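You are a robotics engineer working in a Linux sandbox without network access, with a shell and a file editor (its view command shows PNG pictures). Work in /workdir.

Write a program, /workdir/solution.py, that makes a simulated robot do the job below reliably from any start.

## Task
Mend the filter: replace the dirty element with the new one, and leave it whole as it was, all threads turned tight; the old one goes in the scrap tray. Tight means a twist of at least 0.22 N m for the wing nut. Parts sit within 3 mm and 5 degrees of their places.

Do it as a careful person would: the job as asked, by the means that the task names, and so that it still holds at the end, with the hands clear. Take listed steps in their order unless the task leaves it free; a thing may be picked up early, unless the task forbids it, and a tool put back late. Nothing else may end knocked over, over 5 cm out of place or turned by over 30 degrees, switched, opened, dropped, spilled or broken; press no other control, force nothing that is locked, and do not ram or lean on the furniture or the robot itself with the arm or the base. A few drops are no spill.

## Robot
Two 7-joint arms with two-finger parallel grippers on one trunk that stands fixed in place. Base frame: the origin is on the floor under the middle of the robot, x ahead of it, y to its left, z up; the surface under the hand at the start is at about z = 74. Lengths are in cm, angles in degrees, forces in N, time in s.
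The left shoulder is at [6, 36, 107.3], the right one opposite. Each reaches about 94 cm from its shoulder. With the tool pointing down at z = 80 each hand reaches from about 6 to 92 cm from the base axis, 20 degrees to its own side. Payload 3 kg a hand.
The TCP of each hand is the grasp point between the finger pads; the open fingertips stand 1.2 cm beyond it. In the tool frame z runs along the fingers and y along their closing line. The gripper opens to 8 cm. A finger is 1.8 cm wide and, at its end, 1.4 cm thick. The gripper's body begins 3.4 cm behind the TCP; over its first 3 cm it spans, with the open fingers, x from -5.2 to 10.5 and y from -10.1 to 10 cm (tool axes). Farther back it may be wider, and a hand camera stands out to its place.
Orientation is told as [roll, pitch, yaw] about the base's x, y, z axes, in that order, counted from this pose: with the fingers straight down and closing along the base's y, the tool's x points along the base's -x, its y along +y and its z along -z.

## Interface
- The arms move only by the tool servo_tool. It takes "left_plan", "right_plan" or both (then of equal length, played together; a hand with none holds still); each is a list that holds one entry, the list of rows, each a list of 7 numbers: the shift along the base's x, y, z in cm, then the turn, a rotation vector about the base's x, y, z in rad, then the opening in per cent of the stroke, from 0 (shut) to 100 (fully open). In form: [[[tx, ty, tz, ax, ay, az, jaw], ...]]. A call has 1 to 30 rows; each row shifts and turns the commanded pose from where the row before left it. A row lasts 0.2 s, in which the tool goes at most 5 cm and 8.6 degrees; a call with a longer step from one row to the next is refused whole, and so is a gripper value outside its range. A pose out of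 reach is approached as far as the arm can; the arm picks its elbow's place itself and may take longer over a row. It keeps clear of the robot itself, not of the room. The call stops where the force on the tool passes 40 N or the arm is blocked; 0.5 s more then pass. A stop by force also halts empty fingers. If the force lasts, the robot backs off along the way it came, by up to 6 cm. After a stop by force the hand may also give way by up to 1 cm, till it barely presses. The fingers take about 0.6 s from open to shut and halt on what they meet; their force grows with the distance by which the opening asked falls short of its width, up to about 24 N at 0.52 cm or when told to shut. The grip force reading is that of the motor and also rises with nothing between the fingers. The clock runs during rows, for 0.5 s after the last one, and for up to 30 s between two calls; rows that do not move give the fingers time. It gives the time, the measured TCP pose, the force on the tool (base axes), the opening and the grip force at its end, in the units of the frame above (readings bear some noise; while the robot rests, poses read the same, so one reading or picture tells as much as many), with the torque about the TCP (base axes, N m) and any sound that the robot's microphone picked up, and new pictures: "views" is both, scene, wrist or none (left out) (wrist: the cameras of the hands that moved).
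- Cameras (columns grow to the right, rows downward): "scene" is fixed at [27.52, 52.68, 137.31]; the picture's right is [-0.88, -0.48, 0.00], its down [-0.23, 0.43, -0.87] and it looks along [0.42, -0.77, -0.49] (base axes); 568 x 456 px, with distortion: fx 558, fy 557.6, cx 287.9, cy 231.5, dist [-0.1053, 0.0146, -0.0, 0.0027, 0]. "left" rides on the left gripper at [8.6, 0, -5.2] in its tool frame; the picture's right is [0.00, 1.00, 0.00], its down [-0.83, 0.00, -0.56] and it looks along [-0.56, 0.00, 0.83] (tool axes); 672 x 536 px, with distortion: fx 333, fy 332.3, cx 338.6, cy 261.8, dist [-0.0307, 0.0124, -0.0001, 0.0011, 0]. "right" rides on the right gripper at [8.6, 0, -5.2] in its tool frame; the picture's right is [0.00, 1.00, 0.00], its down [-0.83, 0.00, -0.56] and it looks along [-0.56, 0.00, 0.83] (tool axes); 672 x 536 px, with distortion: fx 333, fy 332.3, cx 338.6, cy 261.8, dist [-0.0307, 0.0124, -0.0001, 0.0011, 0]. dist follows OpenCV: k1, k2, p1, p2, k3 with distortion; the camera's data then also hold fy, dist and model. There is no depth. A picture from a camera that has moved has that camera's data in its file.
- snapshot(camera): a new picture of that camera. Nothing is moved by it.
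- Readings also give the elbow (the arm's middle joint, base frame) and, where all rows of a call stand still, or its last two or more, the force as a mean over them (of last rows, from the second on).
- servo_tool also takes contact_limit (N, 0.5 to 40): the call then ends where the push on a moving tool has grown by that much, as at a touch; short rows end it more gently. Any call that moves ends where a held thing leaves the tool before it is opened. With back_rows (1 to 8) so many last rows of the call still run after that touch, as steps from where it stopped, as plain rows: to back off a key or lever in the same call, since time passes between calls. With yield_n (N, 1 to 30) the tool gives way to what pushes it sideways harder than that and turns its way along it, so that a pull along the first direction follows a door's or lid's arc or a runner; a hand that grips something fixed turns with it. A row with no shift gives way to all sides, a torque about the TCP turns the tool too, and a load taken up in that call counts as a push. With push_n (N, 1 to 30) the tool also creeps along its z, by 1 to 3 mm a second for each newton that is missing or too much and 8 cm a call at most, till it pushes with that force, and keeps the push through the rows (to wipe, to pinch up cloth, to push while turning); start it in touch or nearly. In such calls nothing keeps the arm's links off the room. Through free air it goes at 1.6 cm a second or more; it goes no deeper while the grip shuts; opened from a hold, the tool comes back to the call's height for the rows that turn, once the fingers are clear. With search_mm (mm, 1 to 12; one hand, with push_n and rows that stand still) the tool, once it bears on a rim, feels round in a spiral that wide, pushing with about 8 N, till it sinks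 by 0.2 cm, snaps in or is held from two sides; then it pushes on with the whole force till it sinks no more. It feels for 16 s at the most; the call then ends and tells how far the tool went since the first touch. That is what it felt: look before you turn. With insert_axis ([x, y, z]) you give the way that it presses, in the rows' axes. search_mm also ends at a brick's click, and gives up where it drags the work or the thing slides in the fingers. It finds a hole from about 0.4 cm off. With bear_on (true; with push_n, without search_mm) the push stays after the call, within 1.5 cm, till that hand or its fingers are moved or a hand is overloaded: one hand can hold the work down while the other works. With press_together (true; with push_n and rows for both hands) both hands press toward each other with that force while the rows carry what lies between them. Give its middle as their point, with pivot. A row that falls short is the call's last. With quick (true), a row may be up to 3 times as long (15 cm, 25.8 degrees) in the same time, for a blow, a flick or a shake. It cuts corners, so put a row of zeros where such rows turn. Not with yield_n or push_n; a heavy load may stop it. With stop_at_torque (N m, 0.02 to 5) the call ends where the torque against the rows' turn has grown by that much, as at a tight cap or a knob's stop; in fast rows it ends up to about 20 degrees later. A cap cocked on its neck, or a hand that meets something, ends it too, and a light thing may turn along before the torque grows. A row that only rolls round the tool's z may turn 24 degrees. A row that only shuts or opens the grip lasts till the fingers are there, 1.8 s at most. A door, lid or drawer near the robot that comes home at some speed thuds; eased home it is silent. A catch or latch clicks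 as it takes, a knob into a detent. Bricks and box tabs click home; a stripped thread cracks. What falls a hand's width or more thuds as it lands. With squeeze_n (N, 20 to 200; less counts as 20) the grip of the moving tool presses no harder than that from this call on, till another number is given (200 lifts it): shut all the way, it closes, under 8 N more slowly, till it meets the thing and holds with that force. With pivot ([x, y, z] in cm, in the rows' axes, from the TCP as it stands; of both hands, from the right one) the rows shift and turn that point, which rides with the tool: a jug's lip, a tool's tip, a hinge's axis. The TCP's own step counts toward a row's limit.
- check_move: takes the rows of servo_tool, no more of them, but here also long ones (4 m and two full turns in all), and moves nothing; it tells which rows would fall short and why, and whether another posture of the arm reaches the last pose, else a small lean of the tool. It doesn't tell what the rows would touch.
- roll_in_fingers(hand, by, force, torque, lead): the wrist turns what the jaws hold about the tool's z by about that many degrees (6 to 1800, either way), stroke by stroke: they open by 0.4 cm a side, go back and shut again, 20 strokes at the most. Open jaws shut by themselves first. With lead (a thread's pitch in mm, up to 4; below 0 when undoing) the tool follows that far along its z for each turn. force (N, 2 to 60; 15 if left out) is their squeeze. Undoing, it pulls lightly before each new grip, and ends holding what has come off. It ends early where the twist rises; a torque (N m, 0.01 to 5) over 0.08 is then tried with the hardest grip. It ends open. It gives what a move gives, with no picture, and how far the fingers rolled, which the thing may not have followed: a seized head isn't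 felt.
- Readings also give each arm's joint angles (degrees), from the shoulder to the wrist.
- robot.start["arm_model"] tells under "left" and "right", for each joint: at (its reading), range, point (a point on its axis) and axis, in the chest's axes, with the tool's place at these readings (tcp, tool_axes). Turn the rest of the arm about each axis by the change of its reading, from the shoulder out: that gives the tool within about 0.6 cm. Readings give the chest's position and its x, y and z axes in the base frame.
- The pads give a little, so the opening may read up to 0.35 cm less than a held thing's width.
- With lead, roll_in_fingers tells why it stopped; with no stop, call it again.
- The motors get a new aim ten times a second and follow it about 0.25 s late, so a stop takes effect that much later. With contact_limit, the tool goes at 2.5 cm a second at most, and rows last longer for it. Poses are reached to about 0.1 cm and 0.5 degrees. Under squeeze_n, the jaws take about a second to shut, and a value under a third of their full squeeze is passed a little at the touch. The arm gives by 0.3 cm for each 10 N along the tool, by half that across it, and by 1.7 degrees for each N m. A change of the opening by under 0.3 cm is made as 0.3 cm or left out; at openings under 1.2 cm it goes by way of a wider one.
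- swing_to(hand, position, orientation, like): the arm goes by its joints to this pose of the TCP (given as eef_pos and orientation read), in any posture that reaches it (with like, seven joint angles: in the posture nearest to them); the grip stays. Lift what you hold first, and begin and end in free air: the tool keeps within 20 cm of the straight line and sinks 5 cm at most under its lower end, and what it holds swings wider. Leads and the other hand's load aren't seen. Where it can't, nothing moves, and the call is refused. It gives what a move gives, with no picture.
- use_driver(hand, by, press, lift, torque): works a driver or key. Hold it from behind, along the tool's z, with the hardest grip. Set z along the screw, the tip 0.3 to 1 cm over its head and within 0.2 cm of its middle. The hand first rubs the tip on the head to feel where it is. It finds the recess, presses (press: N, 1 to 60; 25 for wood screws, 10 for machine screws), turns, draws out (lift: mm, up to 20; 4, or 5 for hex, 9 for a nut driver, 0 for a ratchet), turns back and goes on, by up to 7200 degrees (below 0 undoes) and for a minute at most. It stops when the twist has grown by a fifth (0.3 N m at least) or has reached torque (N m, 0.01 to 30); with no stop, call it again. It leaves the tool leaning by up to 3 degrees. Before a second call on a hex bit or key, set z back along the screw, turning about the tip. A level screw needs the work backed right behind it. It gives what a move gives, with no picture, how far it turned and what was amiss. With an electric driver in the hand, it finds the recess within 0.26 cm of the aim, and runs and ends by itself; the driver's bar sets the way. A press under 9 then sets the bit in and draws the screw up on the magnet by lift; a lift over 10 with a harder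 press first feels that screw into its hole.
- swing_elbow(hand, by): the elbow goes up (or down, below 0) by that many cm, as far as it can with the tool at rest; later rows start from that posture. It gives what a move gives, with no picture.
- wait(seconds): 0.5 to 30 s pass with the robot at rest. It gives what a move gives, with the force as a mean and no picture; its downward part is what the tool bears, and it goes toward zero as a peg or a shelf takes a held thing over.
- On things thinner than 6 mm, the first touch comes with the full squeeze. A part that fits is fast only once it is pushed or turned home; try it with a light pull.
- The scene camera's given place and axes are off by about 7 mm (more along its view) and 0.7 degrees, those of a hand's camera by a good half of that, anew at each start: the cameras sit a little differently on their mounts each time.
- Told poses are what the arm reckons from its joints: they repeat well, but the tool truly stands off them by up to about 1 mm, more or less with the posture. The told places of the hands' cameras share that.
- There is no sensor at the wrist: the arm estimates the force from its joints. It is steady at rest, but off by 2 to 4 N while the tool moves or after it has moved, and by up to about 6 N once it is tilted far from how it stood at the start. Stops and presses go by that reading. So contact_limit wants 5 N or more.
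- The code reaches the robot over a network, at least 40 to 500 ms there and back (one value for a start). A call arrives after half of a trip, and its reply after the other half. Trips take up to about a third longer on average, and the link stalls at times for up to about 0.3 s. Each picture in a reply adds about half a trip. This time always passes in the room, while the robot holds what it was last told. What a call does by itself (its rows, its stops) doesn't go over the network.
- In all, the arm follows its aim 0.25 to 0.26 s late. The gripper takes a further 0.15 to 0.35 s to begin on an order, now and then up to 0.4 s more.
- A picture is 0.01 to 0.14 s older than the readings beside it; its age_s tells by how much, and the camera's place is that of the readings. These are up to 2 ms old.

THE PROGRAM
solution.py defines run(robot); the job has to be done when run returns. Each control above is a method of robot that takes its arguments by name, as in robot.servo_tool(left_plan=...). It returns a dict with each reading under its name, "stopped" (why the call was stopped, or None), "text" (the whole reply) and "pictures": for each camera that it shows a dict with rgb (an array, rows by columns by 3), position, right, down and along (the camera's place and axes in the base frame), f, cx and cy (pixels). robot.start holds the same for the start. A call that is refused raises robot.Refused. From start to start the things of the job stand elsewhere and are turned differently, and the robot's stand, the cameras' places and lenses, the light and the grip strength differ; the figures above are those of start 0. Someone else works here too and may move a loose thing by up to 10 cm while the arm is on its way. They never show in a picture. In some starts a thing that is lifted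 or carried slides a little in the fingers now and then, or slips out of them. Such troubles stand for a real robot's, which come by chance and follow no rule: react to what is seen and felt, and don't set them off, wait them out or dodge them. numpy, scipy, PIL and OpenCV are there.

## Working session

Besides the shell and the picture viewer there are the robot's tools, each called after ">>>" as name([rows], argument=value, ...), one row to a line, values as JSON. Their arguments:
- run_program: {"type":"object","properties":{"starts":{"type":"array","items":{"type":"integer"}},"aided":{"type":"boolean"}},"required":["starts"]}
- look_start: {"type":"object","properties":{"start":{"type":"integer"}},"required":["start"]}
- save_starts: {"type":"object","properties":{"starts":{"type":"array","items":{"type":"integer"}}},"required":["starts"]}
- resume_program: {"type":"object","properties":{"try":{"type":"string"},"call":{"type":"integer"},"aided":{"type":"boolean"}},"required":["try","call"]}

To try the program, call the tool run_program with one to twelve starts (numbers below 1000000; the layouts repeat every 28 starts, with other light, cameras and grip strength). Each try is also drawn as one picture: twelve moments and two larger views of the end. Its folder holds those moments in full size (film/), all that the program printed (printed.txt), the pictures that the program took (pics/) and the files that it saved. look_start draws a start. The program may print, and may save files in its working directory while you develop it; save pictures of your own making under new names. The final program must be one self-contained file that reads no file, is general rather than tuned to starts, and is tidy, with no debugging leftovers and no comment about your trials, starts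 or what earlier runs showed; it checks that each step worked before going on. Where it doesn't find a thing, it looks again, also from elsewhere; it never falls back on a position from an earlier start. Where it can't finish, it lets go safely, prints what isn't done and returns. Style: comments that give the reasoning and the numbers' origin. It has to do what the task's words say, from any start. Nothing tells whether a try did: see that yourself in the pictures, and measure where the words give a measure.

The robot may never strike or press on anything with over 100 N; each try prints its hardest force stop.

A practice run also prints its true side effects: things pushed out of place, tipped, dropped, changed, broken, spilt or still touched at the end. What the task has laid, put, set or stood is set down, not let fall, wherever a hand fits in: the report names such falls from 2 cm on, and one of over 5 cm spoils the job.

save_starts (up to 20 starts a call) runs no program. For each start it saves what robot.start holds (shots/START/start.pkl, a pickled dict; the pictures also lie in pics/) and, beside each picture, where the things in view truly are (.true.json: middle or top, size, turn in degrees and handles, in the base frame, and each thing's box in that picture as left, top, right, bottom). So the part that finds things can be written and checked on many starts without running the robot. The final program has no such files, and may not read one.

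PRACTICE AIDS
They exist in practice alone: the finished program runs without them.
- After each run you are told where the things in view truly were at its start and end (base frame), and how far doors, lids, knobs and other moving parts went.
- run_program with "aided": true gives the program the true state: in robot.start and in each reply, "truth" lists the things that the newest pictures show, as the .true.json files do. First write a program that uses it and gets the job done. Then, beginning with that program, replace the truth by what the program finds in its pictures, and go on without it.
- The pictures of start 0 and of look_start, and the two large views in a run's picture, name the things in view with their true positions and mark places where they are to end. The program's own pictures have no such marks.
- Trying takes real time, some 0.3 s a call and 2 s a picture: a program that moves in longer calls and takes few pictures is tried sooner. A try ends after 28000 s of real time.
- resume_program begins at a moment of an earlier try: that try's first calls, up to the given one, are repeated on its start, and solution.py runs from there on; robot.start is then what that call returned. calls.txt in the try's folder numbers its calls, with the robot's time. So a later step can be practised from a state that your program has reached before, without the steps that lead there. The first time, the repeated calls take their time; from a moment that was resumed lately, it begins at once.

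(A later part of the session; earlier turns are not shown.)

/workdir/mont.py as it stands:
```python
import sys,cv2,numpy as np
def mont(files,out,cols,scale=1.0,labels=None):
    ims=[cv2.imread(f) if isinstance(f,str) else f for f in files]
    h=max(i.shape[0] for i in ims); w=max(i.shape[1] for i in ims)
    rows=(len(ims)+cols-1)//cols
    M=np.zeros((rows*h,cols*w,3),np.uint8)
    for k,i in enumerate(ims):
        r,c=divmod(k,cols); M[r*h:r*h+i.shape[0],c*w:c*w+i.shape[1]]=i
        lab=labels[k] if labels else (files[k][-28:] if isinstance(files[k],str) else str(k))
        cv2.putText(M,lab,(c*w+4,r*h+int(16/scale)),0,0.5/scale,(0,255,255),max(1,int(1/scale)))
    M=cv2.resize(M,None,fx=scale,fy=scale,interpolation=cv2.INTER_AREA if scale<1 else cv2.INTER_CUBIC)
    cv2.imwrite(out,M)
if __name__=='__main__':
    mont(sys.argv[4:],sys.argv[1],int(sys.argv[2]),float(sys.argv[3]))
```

>>> run_program(starts=[0,1,3,4,5,6,7,8,9,10,11,12], aided=true)

```text
start 0: the program ran to its end; ended at 272 s after 168 calls; force stops 0; side effects: none; picture: runs/010_start0/film.png
truly, at the start (base frame, cm): new element middle [73.6, 8.5, 77.6], turned 89.0 degrees; filter bowl middle [72.0, -10.0, 83.3], turned -90.0 degrees; wing nut middle [72.0, -10.0, 89.4], turned -90.0 degrees; scrap tray top [67.0, -33.0, 74.4], turned -90.0 degrees; scrap tray middle [67.0, -33.0, 75.7], turned -90.0 degrees
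truly, at the end (base frame, cm): new element middle [72.0, -9.9, 82.0], turned 92.0 degrees; filter bowl middle [72.0, -10.0, 83.3], turned -90.0 degrees; wing nut middle [72.0, -10.0, 90.1], turned 90.0 degrees; dirty element middle [67.1, -33.0, 78.0], turned -90.0 degrees; scrap tray top [67.0, -33.0, 74.4], turned -90.0 degrees; leaflet middle [91.5, -19.8, 87.3], turned -94.0 degrees; scrap tray middle [67.0, -33.0, 75.7], turned -90.0 degrees
[ 20.8  35.1   0.8  85.9  -0.5  58.9 111.8]
      held grip nut [-0.02  0.02 -0.34] yaw 0 tilt 0 gap 1.8
free after 12
[ -3.8  43.3  32.6  86.1 -25.6  58.3 -54.8]
nut -> [54.  1.]
      held gripped [-0.03  0.17 -0.42] yaw -175 tilt 0 gap 1.79
      held lifted [ 0.03  0.18 -0.41] yaw -175 tilt 0 gap 1.77
      held carried [ 0.06  0.05 -0.44] yaw -175 tilt 0 gap 1.79
      held set [ 0.03  0.1  -0.35] yaw -176 tilt 0 gap 1.77
filter bowl -> [ 52. -17.]
      held gripped [-0.03  0.11 -4.86] yaw -90 tilt 0 gap 2.98
      held lifted [-0.02  0.1  -4.81] yaw -90 tilt 0 gap 2.98
      held carried [ 0.05  0.01 -4.82] yaw -90 tilt 0 gap 2.98
      held set [-0.03  0.03 -4.79] yaw -90 tilt 0 gap 2.98
dirty element -> [ 67. -33.]
      held gripped [ 0.04  0.12 -4.3 ] yaw -90 tilt 0 gap 5.59
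      held lifted [ 0.03  0.12 -4.26] yaw -90 tilt 0 gap 5.59
      held carried [ 0.07  0.06 -4.29] yaw -90 tilt 0 gap 5.59
      held set [ 0.02  0.1  -4.29] yaw -90 tilt 0 gap 5.59
new element -> [63.6  8.5]
      held gripped [ 0.01 -0.06 -4.23] yaw 89 tilt 0 gap 5.58
      held lifted [ 0.04 -0.05 -4.26] yaw 89 tilt 0 gap 5.58
      held carried [-0.03 -0.09 -4.2 ] yaw 89 tilt 0 gap 5.58
      held set [-0.06 -0.05 -4.24] yaw 89 tilt 0 gap 5.58
new element -> [ 72. -10.]
   MOVED hover 205.7 new element [63.6, 8.4, 77.6] 89.0 -> [69.3, 3.5, 77.6] 92.0 0
      held gripped [ 0.1   0.13 -4.05] yaw 92 tilt 0 gap 5.59
      held lifted [ 0.12  0.1  -4.08] yaw 92 tilt 0 gap 5.59
      held carried [ 0.16  0.13 -3.99] yaw 92 tilt 0 gap 5.59
      held set [ 0.09  0.11 -4.1 ] yaw 92 tilt 0 gap 5.59
filter bowl -> [ 72. -10.]
      held gripped [ 0.03  0.07 -4.8 ] yaw -90 tilt 0 gap 2.98
      held lifted [ 0.06  0.05 -4.78] yaw -90 tilt 0 gap 2.98
      held carried [ 0.01  0.16 -4.86] yaw -90 tilt 0 gap 2.98
      held set [ 0.01  0.09 -4.86] yaw -90 tilt 0 gap 2.98
SET HEIGHT OFF 0.66 r t 248.2 p [71.99 -9.99 88.76] o [-0.1  0.   0. ] F [-2.1  0.5 -3.1] gap 2.98 23.8
   MOVED left 251.0 filter bowl [72.0, -9.9, 83.9] -90.0 -> [72.0, -10.0, 83.3] -90.0 0
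wing nut -> [ 72. -10.]
      held gripped [-0.06  0.05 -0.24] yaw -180 tilt 0 gap 1.8
      held lifted [-0.04  0.03 -0.32] yaw -180 tilt 0 gap 1.8
      held carried [-0.01  0.06 -0.27] yaw 180 tilt 0 gap 1.8
      held set [ 0.    0.   -0.37] yaw 180 tilt 0 gap 1.8

start 1: the program ran to its end; ended at 272 s after 141 calls; force stops 0; side effects: none; picture: runs/010_start1/film.png
truly, at the start (base frame, cm): new element middle [60.7, 30.3, 77.6], turned 59.0 degrees; filter bowl middle [72.0, 10.0, 83.3], turned -90.0 degrees; wing nut middle [72.0, 10.0, 89.4], turned -90.0 degrees; scrap tray top [67.0, -13.0, 74.4], turned -90.0 degrees; scrap tray middle [67.0, -13.0, 75.7], turned -90.0 degrees; leaflet middle [90.3, 18.7, 87.3], turned -85.0 degrees
truly, at the end (base frame, cm): filter bowl middle [72.0, 10.1, 83.3], turned -90.0 degrees; wing nut middle [72.0, 10.0, 90.1], turned 87.0 degrees; dirty element middle [65.0, -10.4, 78.0], turned -90.0 degrees; scrap tray top [67.0, -13.0, 74.4], turned -90.0 degrees; leaflet middle [90.3, 18.7, 87.3], turned -85.0 degrees; scrap tray middle [67.0, -13.0, 75.7], turned -90.0 degrees
[  6.5  36.5  19.1  85.8 -13.2  59.6 -61.4]
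      held grip nut [ 0.06  0.05 -0.3 ] yaw 0 tilt 0 gap 1.77
free after 12
[ 31.9  39.  -13.   86.8   9.8  55.3 106.3]
nut -> [52.  3.]
      held gripped [ 0.12  0.02 -0.38] yaw -175 tilt 0 gap 1.75
      held lifted [ 0.04  0.01 -0.39] yaw -175 tilt 0 gap 1.75
   !! 120.5 ['heard: thud', 'stopped in row 9 (left hand): the held thing left the tool; the commanded pose is now the measured one']
      held carried [  1.89   0.51 -20.74] yaw -160 tilt 0 gap 0.0
LOST l t 120.5 p [57.61  4.99 95.94] o [-0.1 -0.3 25.4] F [0.  1.3 1.7] gap 0.0 27.8
filter bowl -> [52. 17.]
      held gripped [-0.02  0.09 -4.81] yaw -90 tilt 0 gap 2.96
      held lifted [-0.01  0.09 -4.82] yaw -90 tilt 0 gap 2.96
      held carried [ 0.01  0.01 -4.78] yaw -90 tilt 0 gap 2.96
      held set [-0.07  0.02 -4.79] yaw -90 tilt 0 gap 2.96
dirty element -> [ 65.  -10.5]
      held gripped [ 0.08  0.09 -4.15] yaw -90 tilt 0 gap 5.6
      held lifted [ 0.09  0.09 -4.15] yaw -90 tilt 0 gap 5.6
      held carried [ 0.13  0.06 -4.18] yaw -90 tilt 0 gap 5.6
      held set [ 0.09  0.04 -4.14] yaw -90 tilt 0 gap 5.6
new element -> [72. 10.]
      held gripped [ 0.03  0.06 -4.14] yaw 59 tilt 0 gap 5.55
      held lifted [ 0.09  0.01 -4.08] yaw 59 tilt 0 gap 5.55
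      held carried [ 0.04  0.01 -4.18] yaw 59 tilt 0 gap 5.55
      held set [ 0.12  0.1  -4.14] yaw 59 tilt 0 gap 5.55
filter bowl -> [72. 10.]
      held gripped [ 0.02  0.08 -4.81] yaw -90 tilt 0 gap 2.96
      held lifted [-0.09  0.05 -4.78] yaw -90 tilt 0 gap 2.96
      held carried [-0.02  0.08 -4.78] yaw -90 tilt 0 gap 2.96
      held set [ 0.01  0.02 -4.82] yaw -90 tilt 0 gap 2.96
wing nut -> [72. 10.]
      held gripped [-0.08 -0.09 -0.32] yaw -180 tilt 1 gap 1.78
      held lifted [ 0.   -0.09 -0.31] yaw -180 tilt 1 gap 1.78
      held carried [ 0.05  0.16 -0.34] yaw 179 tilt 1 gap 1.78
      held set [ 0.05  0.1  -0.34] yaw 177 tilt 0 gap 1.76

start 3: the program ran to its end; ended at 254 s after 146 calls; force stops 0; side effects: none; picture: runs/010_start3/film.png
truly, at the start (base frame, cm): new element middle [72.3, 16.1, 77.6], turned -96.0 degrees; filter bowl middle [67.0, -5.0, 83.3], turned -90.0 degrees; wing nut middle [67.0, -5.0, 89.4], turned -90.0 degrees; scrap tray top [62.0, -28.0, 74.4], turned -90.0 degrees; scrap tray middle [62.0, -28.0, 75.7], turned -90.0 degrees
truly, at the end (base frame, cm): new element middle [67.0, -5.0, 82.0], turned -96.0 degrees; filter bowl middle [67.0, -4.9, 83.3], turned -90.0 degrees; wing nut middle [67.0, -5.0, 90.1], turned 93.0 degrees; dirty element middle [62.1, -27.7, 78.0], turned -90.0 degrees; scrap tray top [62.0, -28.0, 74.4], turned -90.0 degrees; leaflet middle [96.6, -0.8, 87.3], turned -100.0 degrees; scrap tray middle [62.0, -28.0, 75.7], turned -90.0 degrees
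[ 27.8  30.6  -1.   93.4   0.8  56.  117. ]
      held grip nut [-0.03 -0.01 -0.39] yaw 0 tilt 0 gap 1.8
free after 12
[  2.   37.9  30.   93.8 -22.4  54.4 -50.3]
nut -> [48.  5.]
      held gripped [ 0.02  0.11 -0.45] yaw -176 tilt 0 gap 1.77
      held lifted [ 0.    0.17 -0.45] yaw -176 tilt 0 gap 1.77
      held carried [ 0.02  0.12 -0.36] yaw -176 tilt 0 gap 1.77
      held set [-0.05  0.12 -0.34] yaw -177 tilt 0 gap 1.77
filter bowl -> [ 48. -11.]
      held gripped [ 0.09  0.05 -4.81] yaw -90 tilt 0 gap 2.98
      held lifted [ 0.05  0.09 -4.81] yaw -90 tilt 0 gap 2.98
      held carried [ 0.09  0.06 -4.81] yaw -90 tilt 0 gap 2.98
      held set [ 0.13  0.07 -4.79] yaw -90 tilt 0 gap 2.98
dirty element -> [ 62. -28.]
      held gripped [ 0.06  0.01 -4.23] yaw -90 tilt 1 gap 5.61
      held lifted [ 0.04  0.07 -4.17] yaw -90 tilt 1 gap 5.61
      held carried [ 0.06 -0.03 -4.24] yaw -90 tilt 1 gap 5.61
      held set [ 0.03  0.09 -4.22] yaw -90 tilt 1 gap 5.61
new element -> [67. -5.]
      held gripped [-0.1   0.03 -4.21] yaw -96 tilt 0 gap 5.55
      held lifted [-0.05 -0.02 -4.14] yaw -96 tilt 1 gap 5.55
      held carried [-0.13  0.03 -4.23] yaw -96 tilt 1 gap 5.55
      held set [-0.08  0.07 -4.2 ] yaw -96 tilt 1 gap 5.55
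filter bowl -> [67. -5.]
      held gripped [ 0.07  0.06 -4.79] yaw -90 tilt 0 gap 2.98
      held lifted [ 0.01  0.03 -4.81] yaw -90 tilt 0 gap 2.98
      held carried [ 0.05  0.07 -4.74] yaw -90 tilt 0 gap 2.98
      held set [ 0.03  0.11 -4.76] yaw -90 tilt 0 gap 2.98
wing nut -> [67. -5.]
      held gripped [ 0.07  0.12 -0.24] yaw -179 tilt 0 gap 1.8
      held lifted [ 0.05  0.12 -0.21] yaw -179 tilt 0 gap 1.8
      held carried [-0.01  0.08 -0.25] yaw 181 tilt 0 gap 1.8
      held set [-0.02 -0.08 -0.29] yaw 183 tilt 0 gap 1.8

start 4: the program ran to its end; ended at 271 s after 163 calls; force stops 0; side effects: none; picture: runs/010_start4/film.png
truly, at the start (base frame, cm): new element middle [70.8, 9.1, 77.6], turned -48.0 degrees; filter bowl middle [67.0, -10.0, 83.3], turned -90.0 degrees; wing nut middle [67.0, -10.0, 89.4], turned -90.0 degrees; scrap tray top [62.0, -33.0, 74.4], turned -90.0 degrees; scrap tray middle [62.0, -33.0, 75.7], turned -90.0 degrees
truly, at the end (base frame, cm): new element middle [67.0, -10.0, 82.0], turned -48.0 degrees; filter bowl middle [67.0, -10.0, 83.3], turned -90.0 degrees; wing nut middle [67.0, -10.0, 90.1], turned 88.0 degrees; dirty element middle [62.0, -33.0, 78.0], turned -90.0 degrees; scrap tray top [62.0, -33.0, 74.4], turned -90.0 degrees; leaflet middle [90.5, -7.4, 87.3], turned -97.0 degrees; scrap tray middle [62.0, -33.0, 75.7], turned -90.0 degrees
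[ 19.1  26.9   4.5  99.4  -2.3  53.7 114.6]
      held grip nut [-0.01  0.01 -0.35] yaw 0 tilt 0 gap 1.79
free after 12
[ -5.1  34.8  32.3  99.9 -22.8  51.9 -53.1]
nut -> [48. -1.]
      held gripped [ 0.02 -0.06 -0.41] yaw -174 tilt 0 gap 1.78
      held lifted [ 0.04 -0.07 -0.33] yaw -174 tilt 0 gap 1.78
      held carried [ 0.01 -0.05 -0.37] yaw -174 tilt 0 gap 1.78
      held set [-0.08  0.   -0.34] yaw -174 tilt 0 gap 1.78
filter bowl -> [54. 13.]
      held gripped [ 0.    0.02 -4.82] yaw -90 tilt 0 gap 2.98
      held lifted [-0.03 -0.03 -4.83] yaw -90 tilt 0 gap 2.98
      held carried [ 0.05  0.02 -4.8 ] yaw -90 tilt 0 gap 2.98
      held set [-0.03 -0.08 -4.81] yaw -90 tilt 0 gap 2.98
dirty element -> [ 62. -33.]
      held gripped [ 0.05  0.01 -4.16] yaw -90 tilt 0 gap 5.62
      held lifted [ 0.02  0.02 -4.17] yaw -90 tilt 0 gap 5.62
      held carried [ 0.04 -0.01 -4.1 ] yaw -90 tilt 0 gap 5.62
      held set [ 0.02 -0.03 -4.14] yaw -90 tilt 0 gap 5.62
new element -> [60.8  9.1]
      held gripped [ 0.03  0.01 -4.2 ] yaw -48 tilt 0 gap 5.57
      held lifted [ 0.03 -0.04 -4.15] yaw -48 tilt 0 gap 5.57
      held carried [ 0.07 -0.02 -4.2 ] yaw -48 tilt 0 gap 5.57
      held set [-0.02 -0.05 -4.2 ] yaw -48 tilt 0 gap 5.57
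new element -> [ 67. -10.]
      held gripped [ 0.12 -0.02 -4.21] yaw -48 tilt 0 gap 5.58
      held lifted [ 0.08 -0.03 -4.19] yaw -48 tilt 0 gap 5.58
      held carried [ 0.13 -0.02 -4.17] yaw -48 tilt 0 gap 5.58
      held set [ 0.07 -0.04 -4.24] yaw -48 tilt 0 gap 5.58
filter bowl -> [ 67. -10.]
      held gripped [ 0.03 -0.04 -4.81] yaw -90 tilt 0 gap 2.98
      held lifted [ 0.04 -0.05 -4.82] yaw -90 tilt 0 gap 2.98
      held carried [ 0.01 -0.03 -4.73] yaw -90 tilt 0 gap 2.98
      held set [ 0.02  0.   -4.78] yaw -90 tilt 0 gap 2.98
wing nut -> [ 67. -10.]
      held gripped [ 0.01 -0.02 -0.3 ] yaw -180 tilt 0 gap 1.79
      held lifted [ 0.06 -0.05 -0.3 ] yaw -180 tilt 0 gap 1.79
      held carried [-0.05 -0.02 -0.31] yaw 179 tilt 0 gap 1.79
      held set [-0.01 -0.04 -0.35] yaw 178 tilt 0 gap 1.78

start 5: the program ran to its end; ended at 252 s after 142 calls; force stops 0; side effects: none; picture: runs/010_start5/film.png
truly, at the start (base frame, cm): new element middle [41.0, 16.1, 77.6], turned -155.0 degrees; filter bowl middle [57.0, 10.0, 83.3], turned -90.0 degrees; wing nut middle [57.0, 10.0, 89.4], turned -90.0 degrees; scrap tray top [52.0, -13.0, 74.4], turned -90.0 degrees; scrap tray middle [52.0, -13.0, 75.7], turned -90.0 degrees
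truly, at the end (base frame, cm): new element middle [57.0, 10.0, 82.0], turned -154.0 degrees; filter bowl middle [57.0, 9.9, 83.3], turned -90.0 degrees; wing nut middle [57.0, 10.0, 90.1], turned 91.0 degrees; dirty element middle [52.0, -13.0, 78.0], turned -90.0 degrees; scrap tray top [52.0, -13.0, 74.4], turned -90.0 degrees; leaflet middle [77.5, 15.6, 87.3], turned -81.0 degrees; scrap tray middle [52.0, -13.0, 75.7], turned -90.0 degrees
[ 70.7  36.2 -35.2  92.   23.5  59.3 118.9]
      held grip nut [ 0.1   0.03 -0.38] yaw 0 tilt 0 gap 1.77
free after 12
[ 41.8  34.2   0.2  94.    0.   51.8 -47.9]
nut -> [38.  1.]
      held gripped [ 0.1  -0.19 -0.36] yaw -175 tilt 0 gap 1.77
      held lifted [ 0.07 -0.18 -0.38] yaw -175 tilt 0 gap 1.75
      held carried [ 0.03  0.   -0.38] yaw -175 tilt 0 gap 1.77
      held set [-0.03  0.05 -0.33] yaw -175 tilt 0 gap 1.77
filter bowl -> [ 52. -35.]
      held gripped [ 0.06 -0.07 -4.81] yaw -90 tilt 0 gap 2.94
      held lifted [ 0.04 -0.01 -4.81] yaw -90 tilt 0 gap 2.94
      held carried [-0.01 -0.13 -4.82] yaw -90 tilt 0 gap 2.94
      held set [ 0.02 -0.04 -4.8 ] yaw -90 tilt 0 gap 2.94
dirty element -> [ 52. -13.]
      held gripped [ 0.07 -0.02 -4.19] yaw -90 tilt 0 gap 5.59
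      held lifted [ 0.04 -0.05 -4.24] yaw -90 tilt 0 gap 5.59
      held carried [ 0.   -0.06 -4.2 ] yaw -90 tilt 0 gap 5.59
      held set [ 0.06 -0.06 -4.22] yaw -90 tilt 0 gap 5.59
new element -> [57. 10.]
      held gripped [ 0.09 -0.03 -4.13] yaw -154 tilt 0 gap 5.6
      held lifted [-0.02 -0.01 -4.1 ] yaw -155 tilt 0 gap 5.6
      held carried [ 0.11 -0.07 -4.19] yaw -155 tilt 0 gap 5.6
      held set [ 0.03 -0.01 -4.11] yaw -154 tilt 0 gap 5.6
filter bowl -> [57. 10.]
      held gripped [ 0.07 -0.07 -4.78] yaw -90 tilt 0 gap 2.96
      held lifted [ 0.03 -0.05 -4.71] yaw -90 tilt 0 gap 2.96
      held carried [ 0.08  0.   -4.81] yaw -90 tilt 0 gap 2.96
      held set [ 0.12  0.   -4.76] yaw -90 tilt 0 gap 2.94
wing nut -> [57. 10.]
      held gripped [ 0.03  0.06 -0.36] yaw -180 tilt 0 gap 1.77
      held lifted [ 0.02 -0.04 -0.25] yaw -180 tilt 0 gap 1.77
      held carried [ 0.08  0.1  -0.36] yaw 180 tilt 0 gap 1.77
      held set [ 0.09  0.02 -0.38] yaw 181 tilt 0 gap 1.77

start 6: the program ran to its end; ended at 259 s after 168 calls; force stops 0; side effects: none; picture: runs/010_start6/film.png
truly, at the start (base frame, cm): new element middle [55.9, 10.8, 77.6], turned -108.0 degrees; filter bowl middle [57.0, -5.0, 83.3], turned -90.0 degrees; wing nut middle [57.0, -5.0, 89.4], turned -90.0 degrees; scrap tray top [52.0, -28.0, 74.4], turned -90.0 degrees; scrap tray middle [52.0, -28.0, 75.7], turned -90.0 degrees; leaflet middle [78.3, 3.3, 87.3], turned -75.0 degrees
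truly, at the end (base frame, cm): new element middle [53.0, 11.2, 77.6], turned -108.0 degrees; filter bowl middle [57.1, -5.0, 83.3], turned -88.0 degrees; wing nut middle [57.0, -5.0, 90.1], turned 90.0 degrees; dirty element middle [52.1, -27.9, 78.0], turned -90.0 degrees; scrap tray top [52.0, -28.0, 74.4], turned -90.0 degrees; leaflet middle [78.3, 3.3, 87.3], turned -75.0 degrees; scrap tray middle [52.0, -28.0, 75.7], turned -90.0 degrees
 1.78
      held lifted [ 0.06 -0.01 -0.31] yaw -175 tilt 0 gap 1.78
      held carried [-0.06  0.07 -0.39] yaw -175 tilt 0 gap 1.77
      held set [-0.03 -0.03 -0.33] yaw -175 tilt 0 gap 1.78
filter bowl -> [42. 21.]
      held gripped [ 0.11  0.01 -4.79] yaw -90 tilt 0 gap 2.96
      held lifted [ 0.12  0.06 -4.76] yaw -90 tilt 0 gap 2.96
      held carried [ 0.13 -0.01 -5.2 ] yaw -89 tilt 0 gap 2.95
      held set [ 0.07  0.07 -5.14] yaw -89 tilt 0 gap 2.95
SET HEIGHT OFF 0.34 r t 144.1 p [42.03 20.93 84.04] o [ 0.  -0.1 -0.1] F [-1.2  0.7 -1.5] gap 2.95 22.7
dirty element -> [ 52. -28.]
      held gripped [ 0.11  0.02 -4.1 ] yaw -90 tilt 0 gap 5.62
      held lifted [ 0.09 -0.05 -4.09] yaw -90 tilt 0 gap 5.62
      held carried [ 0.14 -0.03 -4.12] yaw -90 tilt 0 gap 5.62
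      held set [ 0.16  0.03 -4.1 ] yaw -90 tilt 0 gap 5.62
new element -> [57. -5.]
      held gripped [-0.03  0.03 -4.19] yaw -22 tilt 0 gap 5.64
   !! 182.9 ['stopped in row 6 (right hand): the held thing left the tool; the commanded pose is now the measured one']
      held lifted [ -0.95   0.42 -14.4 ] yaw -22 tilt 0 gap 0.0
LOST r t 182.9 p [55.85 10.78 92.  ] o [  0.3   0.1 -86.1] F [1.1 0.  0. ] gap 0.0 16.6
new element -> [57. -5.]
      held gripped [ 0.02  0.05 -4.13] yaw -22 tilt 0 gap 5.64
   !! 197.5 ['heard: thud', 'stopped in row 9 (right hand): the held thing left the tool; the commanded pose is now the measured one']
      held lifted [ -1.91   0.08 -21.07] yaw -22 tilt 0 gap 1.5
filter bowl -> [57. -5.]
      held gripped [-0.03  0.01 -4.83] yaw -89 tilt 0 gap 2.96
   !! 210.7 ['heard: thud', 'stopped in row 9 (right hand): the held thing left the tool; the commanded pose is now the measured one']
      held lifted [ -0.04   0.11 -20.8 ] yaw -88 tilt 0 gap 0.0
LOST r t 210.7 p [ 41.94  20.89 101.  ] o [ 0.1  0.1 -0.1] F [ 0.9 -0.5  0.5] gap 0.0 13.6
   MOVED left 215.6 filter bowl [41.9, 21.0, 80.2] -88.0 -> [41.9, 21.0, 78.9] -88.0 0
filter bowl -> [57. -5.]
      held gripped [ 0.04  0.02 -4.8 ] yaw -88 tilt 0 gap 2.96
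      held lifted [ 0.08 -0.02 -4.79] yaw -88 tilt 0 gap 2.96
      held carried [ 0.07 -0.02 -4.82] yaw -88 tilt 0 gap 2.96
      held set [ 0.08  0.04 -4.79] yaw -88 tilt 0 gap 2.96
wing nut -> [57. -5.]
      held gripped [-0.01  0.03 -0.35] yaw -180 tilt 0 gap 1.79
      held lifted [-0.06 -0.03 -0.4 ] yaw -180 tilt 0 gap 1.79
      held carried [-0.01  0.11 -0.39] yaw 181 tilt 0 gap 1.79
      held set [ 0.02  0.01 -0.43] yaw 180 tilt 0 gap 1.79

start 7: the program ran to its end; ended at 289 s after 146 calls; force stops 0; side effects: none; picture: runs/010_start7/film.png
truly, at the start (base frame, cm): new element middle [47.3, 29.4, 77.6], turned -178.0 degrees; filter bowl middle [62.0, 5.0, 83.3], turned -90.0 degrees; wing nut middle [62.0, 5.0, 89.4], turned -90.0 degrees; scrap tray top [57.0, -18.0, 74.4], turned -90.0 degrees; scrap tray middle [57.0, -18.0, 75.7], turned -90.0 degrees
truly, at the end (base frame, cm): new element middle [62.0, 5.0, 82.0], turned -178.0 degrees; filter bowl middle [62.0, 5.1, 83.3], turned -90.0 degrees; wing nut middle [62.0, 5.0, 90.1], turned 90.0 degrees; dirty element middle [57.0, -18.3, 78.0], turned -89.0 degrees; scrap tray top [57.0, -18.0, 74.4], turned -90.0 degrees; leaflet middle [82.7, -7.4, 87.3], turned -81.0 degrees; scrap tray middle [57.0, -18.0, 75.7], turned -90.0 degrees
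[ 51.8  33.7 -19.   90.5  12.2  57.7 119.5]
      held grip nut [ 0.01  0.   -0.32] yaw 0 tilt 0 gap 1.76
free after 12
[ 25.4  36.2  13.   91.6  -9.8  53.4 -48.1]
nut -> [42. 13.]
      held gripped [ 0.02 -0.01 -0.39] yaw -177 tilt 0 gap 1.74
      held lifted [ 0.02  0.04 -0.34] yaw -177 tilt 0 gap 1.74
      held carried [ 0.03 -0.03 -0.38] yaw -177 tilt 0 gap 1.74
      held set [-0.02 -0.02 -0.34] yaw -177 tilt 0 gap 1.74
filter bowl -> [42. -3.]
      held gripped [ 0.   -0.02 -4.82] yaw -90 tilt 0 gap 2.94
      held lifted [ 0.04  0.01 -4.8 ] yaw -90 tilt 0 gap 2.94
      held carried [ 0.05 -0.01 -4.84] yaw -90 tilt 0 gap 2.94
      held set [-0.05  0.02 -4.81] yaw -90 tilt 0 gap 2.94
dirty element -> [ 57. -18.]
      held gripped [ 0.07  0.05 -4.18] yaw -90 tilt 0 gap 5.57
      held lifted [ 0.11  0.01 -4.24] yaw -90 tilt 0 gap 5.57
      held carried [ 0.03 -0.02 -4.15] yaw -90 tilt 0 gap 5.57
      held set [ 0.06  0.01 -4.19] yaw -90 tilt 0 gap 5.57
new element -> [62.  5.]
      held gripped [-0.02 -0.01 -4.18] yaw -178 tilt 0 gap 5.57
      held lifted [ 0.02  0.01 -4.12] yaw -178 tilt 0 gap 5.57
      held carried [-0.01  0.02 -4.27] yaw -178 tilt 0 gap 5.57
      held set [-0.07 -0.02 -4.15] yaw -178 tilt 0 gap 5.57
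filter bowl -> [62.  5.]
      held gripped [-0.05 -0.03 -4.85] yaw -90 tilt 0 gap 2.94
      held lifted [-0.09 -0.03 -4.85] yaw -90 tilt 0 gap 2.94
      held carried [-0.06  0.02 -4.87] yaw -90 tilt 0 gap 2.94
      held set [-0.04  0.01 -4.83] yaw -90 tilt 0 gap 2.94
wing nut -> [62.  5.]
      held gripped [ 0.01 -0.06 -0.36] yaw -180 tilt 0 gap 1.76
      held lifted [-0.03 -0.06 -0.36] yaw -180 tilt 0 gap 1.76
      held carried [-0.03  0.01 -0.37] yaw 180 tilt 0 gap 1.76
      held set [ 0.01  0.   -0.4 ] yaw 180 tilt 0 gap 1.76

start 8: the program ran to its end; ended at 268 s after 142 calls; force stops 0; side effects: none; picture: runs/010_start8/film.png
truly, at the start (base frame, cm): new element middle [68.6, 28.4, 77.6], turned 78.0 degrees; filter bowl middle [72.0, 10.0, 83.3], turned -90.0 degrees; wing nut middle [72.0, 10.0, 89.4], turned -90.0 degrees; scrap tray top [67.0, -13.0, 74.4], turned -90.0 degrees; scrap tray middle [67.0, -13.0, 75.7], turned -90.0 degrees
truly, at the end (base frame, cm): filter bowl middle [72.0, 9.9, 83.3], turned -90.0 degrees; wing nut middle [72.0, 10.0, 90.1], turned 90.0 degrees; dirty element middle [65.0, -10.5, 78.0], turned -90.0 degrees; scrap tray top [67.0, -13.0, 74.4], turned -90.0 degrees; leaflet middle [94.8, 15.3, 87.3], turned -79.0 degrees; scrap tray middle [67.0, -13.0, 75.7], turned -90.0 degrees
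[  5.3  37.   20.6  85.5 -14.2  59.9 -60.8]
      held grip nut [-0.01  0.03 -0.35] yaw 0 tilt 0 gap 1.78
free after 12
[ 31.9  39.  -13.   86.8   9.9  55.3 106.1]
nut -> [52. 17.]
      held gripped [-0.04 -0.09 -0.4 ] yaw -175 tilt 0 gap 1.78
      held lifted [-0.06 -0.07 -0.33] yaw -175 tilt 0 gap 1.78
      held carried [-0.06 -0.01 -0.31] yaw -175 tilt 0 gap 1.78
      held set [-0.03  0.01 -0.28] yaw -175 tilt 0 gap 1.78
filter bowl -> [52. 33.]
      held gripped [ 0.02 -0.01 -4.85] yaw -90 tilt 0 gap 2.97
      held lifted [ 0.08 -0.04 -4.87] yaw -90 tilt 0 gap 2.97
      held carried [ 0.   -0.07 -4.85] yaw -90 tilt 0 gap 2.97
      held set [ 0.04  0.   -4.81] yaw -90 tilt 0 gap 2.97
dirty element -> [ 65.  -10.5]
      held gripped [ 0.06 -0.02 -4.2 ] yaw -90 tilt 0 gap 5.62
      held lifted [ 0.01 -0.07 -4.2 ] yaw -90 tilt 0 gap 5.62
      held carried [-0.01 -0.04 -4.19] yaw -90 tilt 0 gap 5.62
      held set [ 0.04 -0.02 -4.22] yaw -90 tilt 0 gap 5.62
new element -> [72. 10.]
      held gripped [ 0.01 -0.07 -4.12] yaw 78 tilt 0 gap 5.56
      held lifted [ 0.02 -0.01 -4.11] yaw 78 tilt 0 gap 5.56
      held carried [ 0.03 -0.04 -4.05] yaw 78 tilt 0 gap 5.56
      held set [ 0.   -0.01 -4.08] yaw 78 tilt 0 gap 5.56
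filter bowl -> [72. 10.]
      held gripped [ 0.03  0.01 -4.78] yaw -90 tilt 0 gap 2.97
      held lifted [ 0.01  0.02 -4.77] yaw -90 tilt 0 gap 2.97
      held carried [-0.03 -0.07 -4.85] yaw -90 tilt 0 gap 2.97
      held set [ 0.03 -0.07 -4.8 ] yaw -90 tilt 0 gap 2.97
wing nut -> [72. 10.]
      held gripped [-0.01 -0.01 -0.35] yaw -180 tilt 0 gap 1.78
      held lifted [-0.03 -0.03 -0.31] yaw -180 tilt 0 gap 1.78
      held carried [-0.03 -0.01 -0.33] yaw 180 tilt 0 gap 1.78
      held set [ 0.01 -0.03 -0.41] yaw 180 tilt 0 gap 1.78

start 9: the program ran to its end; ended at 321 s after 182 calls; force stops 0; side effects: none; picture: runs/010_start9/film.png
truly, at the start (base frame, cm): new element middle [59.6, 21.7, 77.6], turned 69.0 degrees; filter bowl middle [52.0, 5.0, 83.3], turned -90.0 degrees; wing nut middle [52.0, 5.0, 89.4], turned -90.0 degrees; scrap tray top [47.0, -18.0, 74.4], turned -90.0 degrees; scrap tray middle [47.0, -18.0, 75.7], turned -90.0 degrees
truly, at the end (base frame, cm): new element middle [52.0, 5.0, 82.0], turned 112.0 degrees; filter bowl middle [52.0, 5.1, 83.3], turned -90.0 degrees; wing nut middle [52.0, 5.0, 90.1], turned 39.0 degrees; dirty element middle [47.0, -18.0, 78.0], turned -94.0 degrees; scrap tray top [47.0, -18.0, 74.4], turned -90.0 degrees; scrap tray middle [47.0, -18.0, 75.7], turned -90.0 degrees; leaflet middle [83.5, -3.4, 87.3], turned -89.0 degrees
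ilt 0 gap 1.75
      held carried [ 0.02  0.06 -0.34] yaw -176 tilt 0 gap 1.75
      held set [ 0.04  0.   -0.33] yaw -176 tilt 0 gap 1.75
filter bowl -> [32. -1.]
      held gripped [ 0.    0.02 -4.8 ] yaw -90 tilt 0 gap 2.94
      held lifted [-0.01  0.09 -4.86] yaw -90 tilt 0 gap 2.94
      held carried [ 0.    0.03 -4.81] yaw -90 tilt 0 gap 2.94
      held set [-0.01  0.07 -4.8 ] yaw -90 tilt 0 gap 2.94
dirty element -> [ 47. -18.]
      held gripped [-0.03  0.07 -4.18] yaw -90 tilt 0 gap 5.56
      held lifted [-0.01  0.07 -4.13] yaw -90 tilt 0 gap 5.56
      held carried [ 0.    0.08 -4.15] yaw -90 tilt 0 gap 5.56
      held set [-0.04  0.07 -4.38] yaw -94 tilt 0 gap 5.53
new element -> [52.  5.]
      held gripped [ 0.02 -0.04 -4.18] yaw 69 tilt 0 gap 5.6
      held lifted [ -1.79   2.49 -21.4 ] yaw 79 tilt 0 gap 5.6
   !! 207.3 ['stopped in row 1 (left hand): the held thing left the tool; the commanded pose is now the measured one']
      held carried [ -1.67   3.18 -21.4 ] yaw 80 tilt 0 gap 0.0
LOST l t 207.3 p [59.37 21.12 99.  ] o [ 0.   0.  -0.1] F [0.6 0.  0.6] gap 0.0 32.7
new element -> [52.  5.]
      held gripped [-0.01 -0.02 -4.14] yaw 79 tilt 0 gap 5.53
      held lifted [-0.04  0.04 -4.11] yaw 79 tilt 0 gap 5.53
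      held carried [-0.05 -0.01 -4.14] yaw 79 tilt 0 gap 5.53
   !! 232.6 ['stopped in row 13 (left hand): the held thing left the tool; the commanded pose is now the measured one']
      held set [  0.06   0.   -10.73] yaw 111 tilt 0 gap 0.03
SET HEIGHT OFF 6.58 l t 232.6 p [51.94  5.   92.73] o [ 0.1  0.1 -0.2] F [-0.7 -1.8  0.3] gap 0.03 0.1
LOST l t 232.6 p [51.94  5.   92.73] o [ 0.1  0.1 -0.2] F [-0.7 -1.8  0.3] gap 0.03 0.1
new element -> [52.  5.]
      held gripped [-0.03  0.   -4.19] yaw 111 tilt 0 gap 5.6
      held lifted [-0.02  0.06 -4.25] yaw 111 tilt 0 gap 5.6
      held carried [-0.02  0.07 -4.2 ] yaw 111 tilt 0 gap 5.56
      held set [ 0.04  0.   -4.2 ] yaw 111 tilt 0 gap 5.56
filter bowl -> [52.  5.]
      held gripped [ 0.05  0.09 -4.77] yaw -90 tilt 0 gap 2.94
      held lifted [ 0.06 -0.01 -4.82] yaw -90 tilt 0 gap 2.94
      held carried [ 0.05  0.01 -4.76] yaw -90 tilt 0 gap 2.94
      held set [ 0.05  0.05 -4.74] yaw -90 tilt 0 gap 2.94
wing nut -> [52.  5.]
      held gripped [-0.03  0.05 -0.32] yaw -180 tilt 1 gap 1.78
      held lifted [-0.11  0.05 -0.27] yaw -180 tilt 0 gap 1.78
      held carried [ 0.09  0.17 -0.28] yaw 180 tilt 1 gap 1.78
      held set [ 0.11  0.13 -0.08] yaw 179 tilt 0 gap 1.75

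start 10: the program ran to its end; ended at 219 s after 127 calls; force stops 0; side effects: none; picture: runs/010_start10/film.png
truly, at the start (base frame, cm): new element middle [67.6, 23.4, 77.6], turned 99.0 degrees; filter bowl middle [57.0, 5.0, 83.3], turned -90.0 degrees; wing nut middle [57.0, 5.0, 89.4], turned -90.0 degrees; scrap tray top [52.0, -18.0, 74.4], turned -90.0 degrees; scrap tray middle [52.0, -18.0, 75.7], turned -90.0 degrees; leaflet middle [78.6, -3.7, 87.3], turned -97.0 degrees
truly, at the end (base frame, cm): new element middle [57.0, 5.0, 82.0], turned 100.0 degrees; filter bowl middle [40.9, 6.8, 77.8], turned 100.0 degrees; wing nut middle [45.9, 23.0, 75.2], turned -177.0 degrees; dirty element middle [52.0, -18.1, 78.0], turned -90.0 degrees; scrap tray top [52.0, -18.0, 74.4], turned -90.0 degrees; scrap tray middle [52.0, -18.0, 75.7], turned -90.0 degrees; leaflet middle [78.6, -3.7, 87.3], turned -97.0 degrees
[ 64.1  28.5 -28.7 101.4  16.5  54.2 118.7]
      held grip nut [-0.03  0.02 -0.38] yaw 0 tilt 0 gap 1.78
free after 12
[ 31.1  29.2   8.6 102.8  -5.7  48.4 -47.5]
nut -> [46. 23.]
      held gripped [-0.05 -0.03 -0.35] yaw -176 tilt 0 gap 1.75
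      held lifted [-0.07  0.04 -0.38] yaw -177 tilt 0 gap 1.75
      held carried [-0.09  0.04 -0.4 ] yaw -176 tilt 0 gap 1.75
      held set [-0.05 -0.05 -0.36] yaw -177 tilt 0 gap 1.75
filter bowl -> [38. -1.]
      held gripped [ 0.07  0.03 -4.79] yaw -90 tilt 0 gap 2.94
      held lifted [ 0.09  0.02 -4.77] yaw -90 tilt 0 gap 2.94
      held carried [ 0.09 -0.02 -4.79] yaw -90 tilt 0 gap 2.94
      held set [ 0.04  0.01 -4.79] yaw -90 tilt 0 gap 2.94
dirty element -> [ 52. -18.]
      held gripped [ 0.02  0.04 -4.14] yaw -90 tilt 0 gap 5.6
      held lifted [-0.02 -0.01 -4.15] yaw -90 tilt 0 gap 5.6
      held carried [ 0.   -0.02 -4.18] yaw -90 tilt 0 gap 5.6
      held set [ 0.01 -0.05 -4.12] yaw -90 tilt 0 gap 5.6
new element -> [57.  5.]
      held gripped [ 0.01 -0.06 -4.16] yaw 99 tilt 0 gap 5.49
      held lifted [-0.04 -0.01 -4.11] yaw 99 tilt 0 gap 5.49
      held carried [-0.01 -0.02 -4.18] yaw 99 tilt 0 gap 5.49
      held set [-0.09 -0.02 -4.17] yaw 99 tilt 0 gap 5.49
filter bowl -> [57.  5.]
      held gripped [ 0.03  0.02 -4.84] yaw -90 tilt 0 gap 2.94
   !! 214.0 ['stopped in row 6 (right hand): the held thing left the tool; the commanded pose is now the measured one']
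      held lifted [  5.1    4.55 -15.75] yaw -72 tilt 98 gap 0.0
LOST r t 214.0 p [38.   -1.05 93.95] o [-0.1 -0.3 -0.2] F [-0.1 -0.2 -0.4] gap 0.0 28.8
   MOVED left 219.0 filter bowl [43.1, 3.5, 78.2] -72.0 -> [40.9, 6.8, 77.8] 100.0 90
filter bowl -> [57.  5.]
TOPPLED {'name': 'filter bowl', 'centre': [40.9, 6.8, 77.8], 'size': [7.6, 7.6, 9.8], 'yaw': 100.0, 'tilt': 90, 'foot_top_z': [73.3, 82.3]}

start 11: the program ran to its end; ended at 280 s after 144 calls; force stops 0; side effects: none; picture: runs/010_start11/film.png
truly, at the start (base frame, cm): new element middle [53.9, 17.4, 77.6], turned -107.0 degrees; filter bowl middle [57.0, 0.0, 83.3], turned -90.0 degrees; wing nut middle [57.0, 0.0, 89.4], turned -90.0 degrees; scrap tray top [52.0, -23.0, 74.4], turned -90.0 degrees; scrap tray middle [52.0, -23.0, 75.7], turned -90.0 degrees; leaflet middle [76.3, -1.0, 87.3], turned -87.0 degrees
truly, at the end (base frame, cm): new element middle [57.1, 0.0, 82.0], turned -107.0 degrees; filter bowl middle [57.0, 0.0, 83.3], turned -90.0 degrees; wing nut middle [57.0, 0.0, 90.1], turned 90.0 degrees; dirty element middle [52.1, -23.0, 78.0], turned -90.0 degrees; scrap tray top [52.0, -23.0, 74.4], turned -90.0 degrees; leaflet middle [76.3, -1.0, 87.3], turned -87.0 degrees; scrap tray middle [52.0, -23.0, 75.7], turned -90.0 degrees
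[ 55.   22.  -21.4 109.1  10.1  50.8 118.8]
      held grip nut [ 0.02  0.01 -0.38] yaw 0 tilt 0 gap 1.79
free after 12
[ 25.9  24.5   9.9 110.5  -5.8  45.5 -51.2]
nut -> [38.  9.]
      held gripped [ 0.04  0.02 -0.32] yaw -178 tilt 0 gap 1.79
      held lifted [ 0.03  0.08 -0.34] yaw -178 tilt 0 gap 1.79
      held carried [ 0.09  0.03 -0.38] yaw -178 tilt 0 gap 1.78
   !! 129.7 ['stopped in row 6 (right hand): the held thing left the tool; the commanded pose is now the measured one']
      held set [ 0.07  0.   -3.  ] yaw -172 tilt 0 gap 0.0
SET HEIGHT OFF 2.65 r t 129.7 p [37.93  9.   78.2 ] o [0. 0. 0.] F [-0.1  0.4  1. ] gap 0.0 18.2
LOST r t 129.7 p [37.93  9.   78.2 ] o [0. 0. 0.] F [-0.1  0.4  1. ] gap 0.0 18.2
filter bowl -> [38. -7.]
      held gripped [ 0.    0.   -4.82] yaw -90 tilt 0 gap 2.96
      held lifted [-0.01  0.05 -4.83] yaw -90 tilt 0 gap 2.96
      held carried [-0.01  0.   -4.75] yaw -90 tilt 0 gap 2.96
      held set [-0.02  0.05 -4.77] yaw -90 tilt 0 gap 2.96
dirty element -> [ 52. -23.]
      held gripped [ 0.02  0.02 -4.18] yaw -90 tilt 0 gap 5.62
      held lifted [ 0.06  0.03 -4.17] yaw -90 tilt 0 gap 5.62
      held carried [ 0.02  0.   -4.22] yaw -90 tilt 0 gap 5.62
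      held set [ 0.09 -0.04 -4.14] yaw -90 tilt 0 gap 5.62
new element -> [57.  0.]
      held gripped [ 0.08 -0.01 -4.19] yaw -107 tilt 0 gap 5.6
      held lifted [ 0.05  0.02 -4.18] yaw -107 tilt 0 gap 5.6
      held carried [ 0.04 -0.02 -4.17] yaw -107 tilt 0 gap 5.6
      held set [ 0.1  -0.02 -4.16] yaw -106 tilt 0 gap 5.6
filter bowl -> [57.  0.]
      held gripped [-0.01  0.01 -4.79] yaw -90 tilt 0 gap 2.96
      held lifted [ 0.04  0.04 -4.76] yaw -90 tilt 0 gap 2.96
      held carried [-0.01  0.03 -4.86] yaw -90 tilt 0 gap 2.96
      held set [ 0.02 -0.02 -4.79] yaw -90 tilt 0 gap 2.96
wing nut -> [57.  0.]
      held gripped [-0.02 -0.07 -0.33] yaw -180 tilt 0 gap 1.79
      held lifted [-0.07 -0.05 -0.27] yaw -180 tilt 0 gap 1.79
      held carried [-0.07  0.   -0.4 ] yaw 180 tilt 0 gap 1.79
      held set [-0.02  0.06 -0.4 ] yaw 180 tilt 0 gap 1.79

start 12: the program ran to its end; ended at 233 s after 138 calls; force stops 0; side effects: none; picture: runs/010_start12/film.png
truly, at the start (base frame, cm): new element middle [45.2, 17.9, 77.6], turned 47.0 degrees; filter bowl middle [57.0, -5.0, 83.3], turned -90.0 degrees; wing nut middle [57.0, -5.0, 89.4], turned -90.0 degrees; scrap tray top [52.0, -28.0, 74.4], turned -90.0 degrees; scrap tray middle [52.0, -28.0, 75.7], turned -90.0 degrees
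truly, at the end (base frame, cm): new element middle [57.1, -5.0, 82.0], turned 47.0 degrees; filter bowl middle [41.8, -2.1, 78.6], turned -98.0 degrees; wing nut middle [36.8, 3.0, 75.2], turned -174.0 degrees; dirty element middle [52.0, -28.0, 78.0], turned -90.0 degrees; scrap tray top [52.0, -28.0, 74.4], turned -90.0 degrees; scrap tray middle [52.0, -28.0, 75.7], turned -90.0 degrees
[ 39.5  16.6  -8.5 115.7   3.2  47.9 119.3]
      held grip nut [ 0.06 -0.01 -0.34] yaw 0 tilt 0 gap 1.78
free after 12
[ 11.5  21.6  20.5 116.6 -10.4  43.7 -51.9]
nut -> [38.  3.]
      held gripped [ 0.01  0.03 -0.31] yaw -179 tilt 0 gap 1.78
      held lifted [ 0.06 -0.02 -0.3 ] yaw -179 tilt 0 gap 1.78
      held carried [-0.03  0.06 -0.3 ] yaw -178 tilt 0 gap 1.78
      held set [ 0.11  0.09 -0.27] yaw -179 tilt 0 gap 1.78
filter bowl -> [ 38. -11.]
      held gripped [-0.03 -0.01 -4.82] yaw -90 tilt 0 gap 2.95
      held lifted [-0.11  0.05 -4.8 ] yaw -90 tilt 0 gap 2.95
      held carried [-0.06  0.01 -4.87] yaw -90 tilt 0 gap 2.95
      held set [-0.06  0.03 -4.83] yaw -90 tilt 0 gap 2.95
dirty element -> [ 52. -28.]
      held gripped [-0.07 -0.01 -4.17] yaw -90 tilt 0 gap 5.59
   !! 161.2 ['stopped in row 6 (right hand): the held thing left the tool; the commanded pose is now the measured one']
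      held lifted [ -0.02  -0.04 -14.87] yaw -90 tilt 0 gap 0.18
LOST r t 161.2 p [57.02 -4.96 96.87] o [-0.1  0.1 -0.3] F [-0.3 -0.3 -1.6] gap 0.18 0.0
dirty element -> [ 52. -28.]
      held gripped [ 0.    0.03 -4.18] yaw -90 tilt 0 gap 5.59
      held lifted [ 0.04  0.02 -4.19] yaw -90 tilt 0 gap 5.59
      held carried [ 0.03 -0.05 -4.24] yaw -90 tilt 0 gap 5.59
      held set [ 0.04  0.02 -4.17] yaw -90 tilt 0 gap 5.59
new element -> [57. -5.]
      held gripped [ 0.04 -0.03 -4.16] yaw 47 tilt 0 gap 5.56
      held lifted [ 0.04 -0.05 -4.18] yaw 47 tilt 0 gap 5.56
      held carried [ 0.04 -0.05 -4.12] yaw 47 tilt 1 gap 5.56
      held set [ 0.12 -0.03 -4.16] yaw 47 tilt 0 gap 5.56
filter bowl -> [57. -5.]
      held gripped [ 0.03  0.   -4.85] yaw -90 tilt 0 gap 2.95
   !! 227.2 ['stopped in row 7 (right hand): the held thing left the tool; the commanded pose is now the measured one']
      held lifted [  8.81  14.18 -17.01] yaw -41 tilt 134 gap 0.0
LOST r t 227.2 p [ 37.79 -10.98  95.91] o [0.1 0.  0.1] F [-0.1 -1.1 -1.8] gap 0.0 21.8
   MOVED left 232.6 filter bowl [46.6, 3.2, 78.9] -41.0 -> [41.8, -2.1, 78.6] -98.0 136
   MOVED left 232.6 wing nut [38.1, 3.1, 75.2] -179.0 -> [36.8, 3.0, 75.2] -174.0 0
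filter bowl -> [57. -5.]
TOPPLED {'name': 'filter bowl', 'centre': [41.8, -2.1, 78.6], 'size': [7.6, 7.6, 9.8], 'yaw': -98.0, 'tilt': 136, 'foot_top_z': [72.2, 85.0]}
```

```bash
cd /workdir
python3 - <<'E'
import cv2
from mont import mont
def crop(f,x,y,w,h,s): return cv2.resize(cv2.imread(f)[y:y+h,x:x+w],None,fx=s,fy=s,interpolation=cv2.INTER_CUBIC)
mont([crop('runs/003_start2/pics/007_right.png',270,240,130,110,4.5),crop('runs/004_start2/pics/005_left.png',190,340,195,165,3),crop('runs/003_start2/pics/004_right.png',270,210,130,110,4.5)],'v/a.png',3)
E
```

```text
(no output)
```

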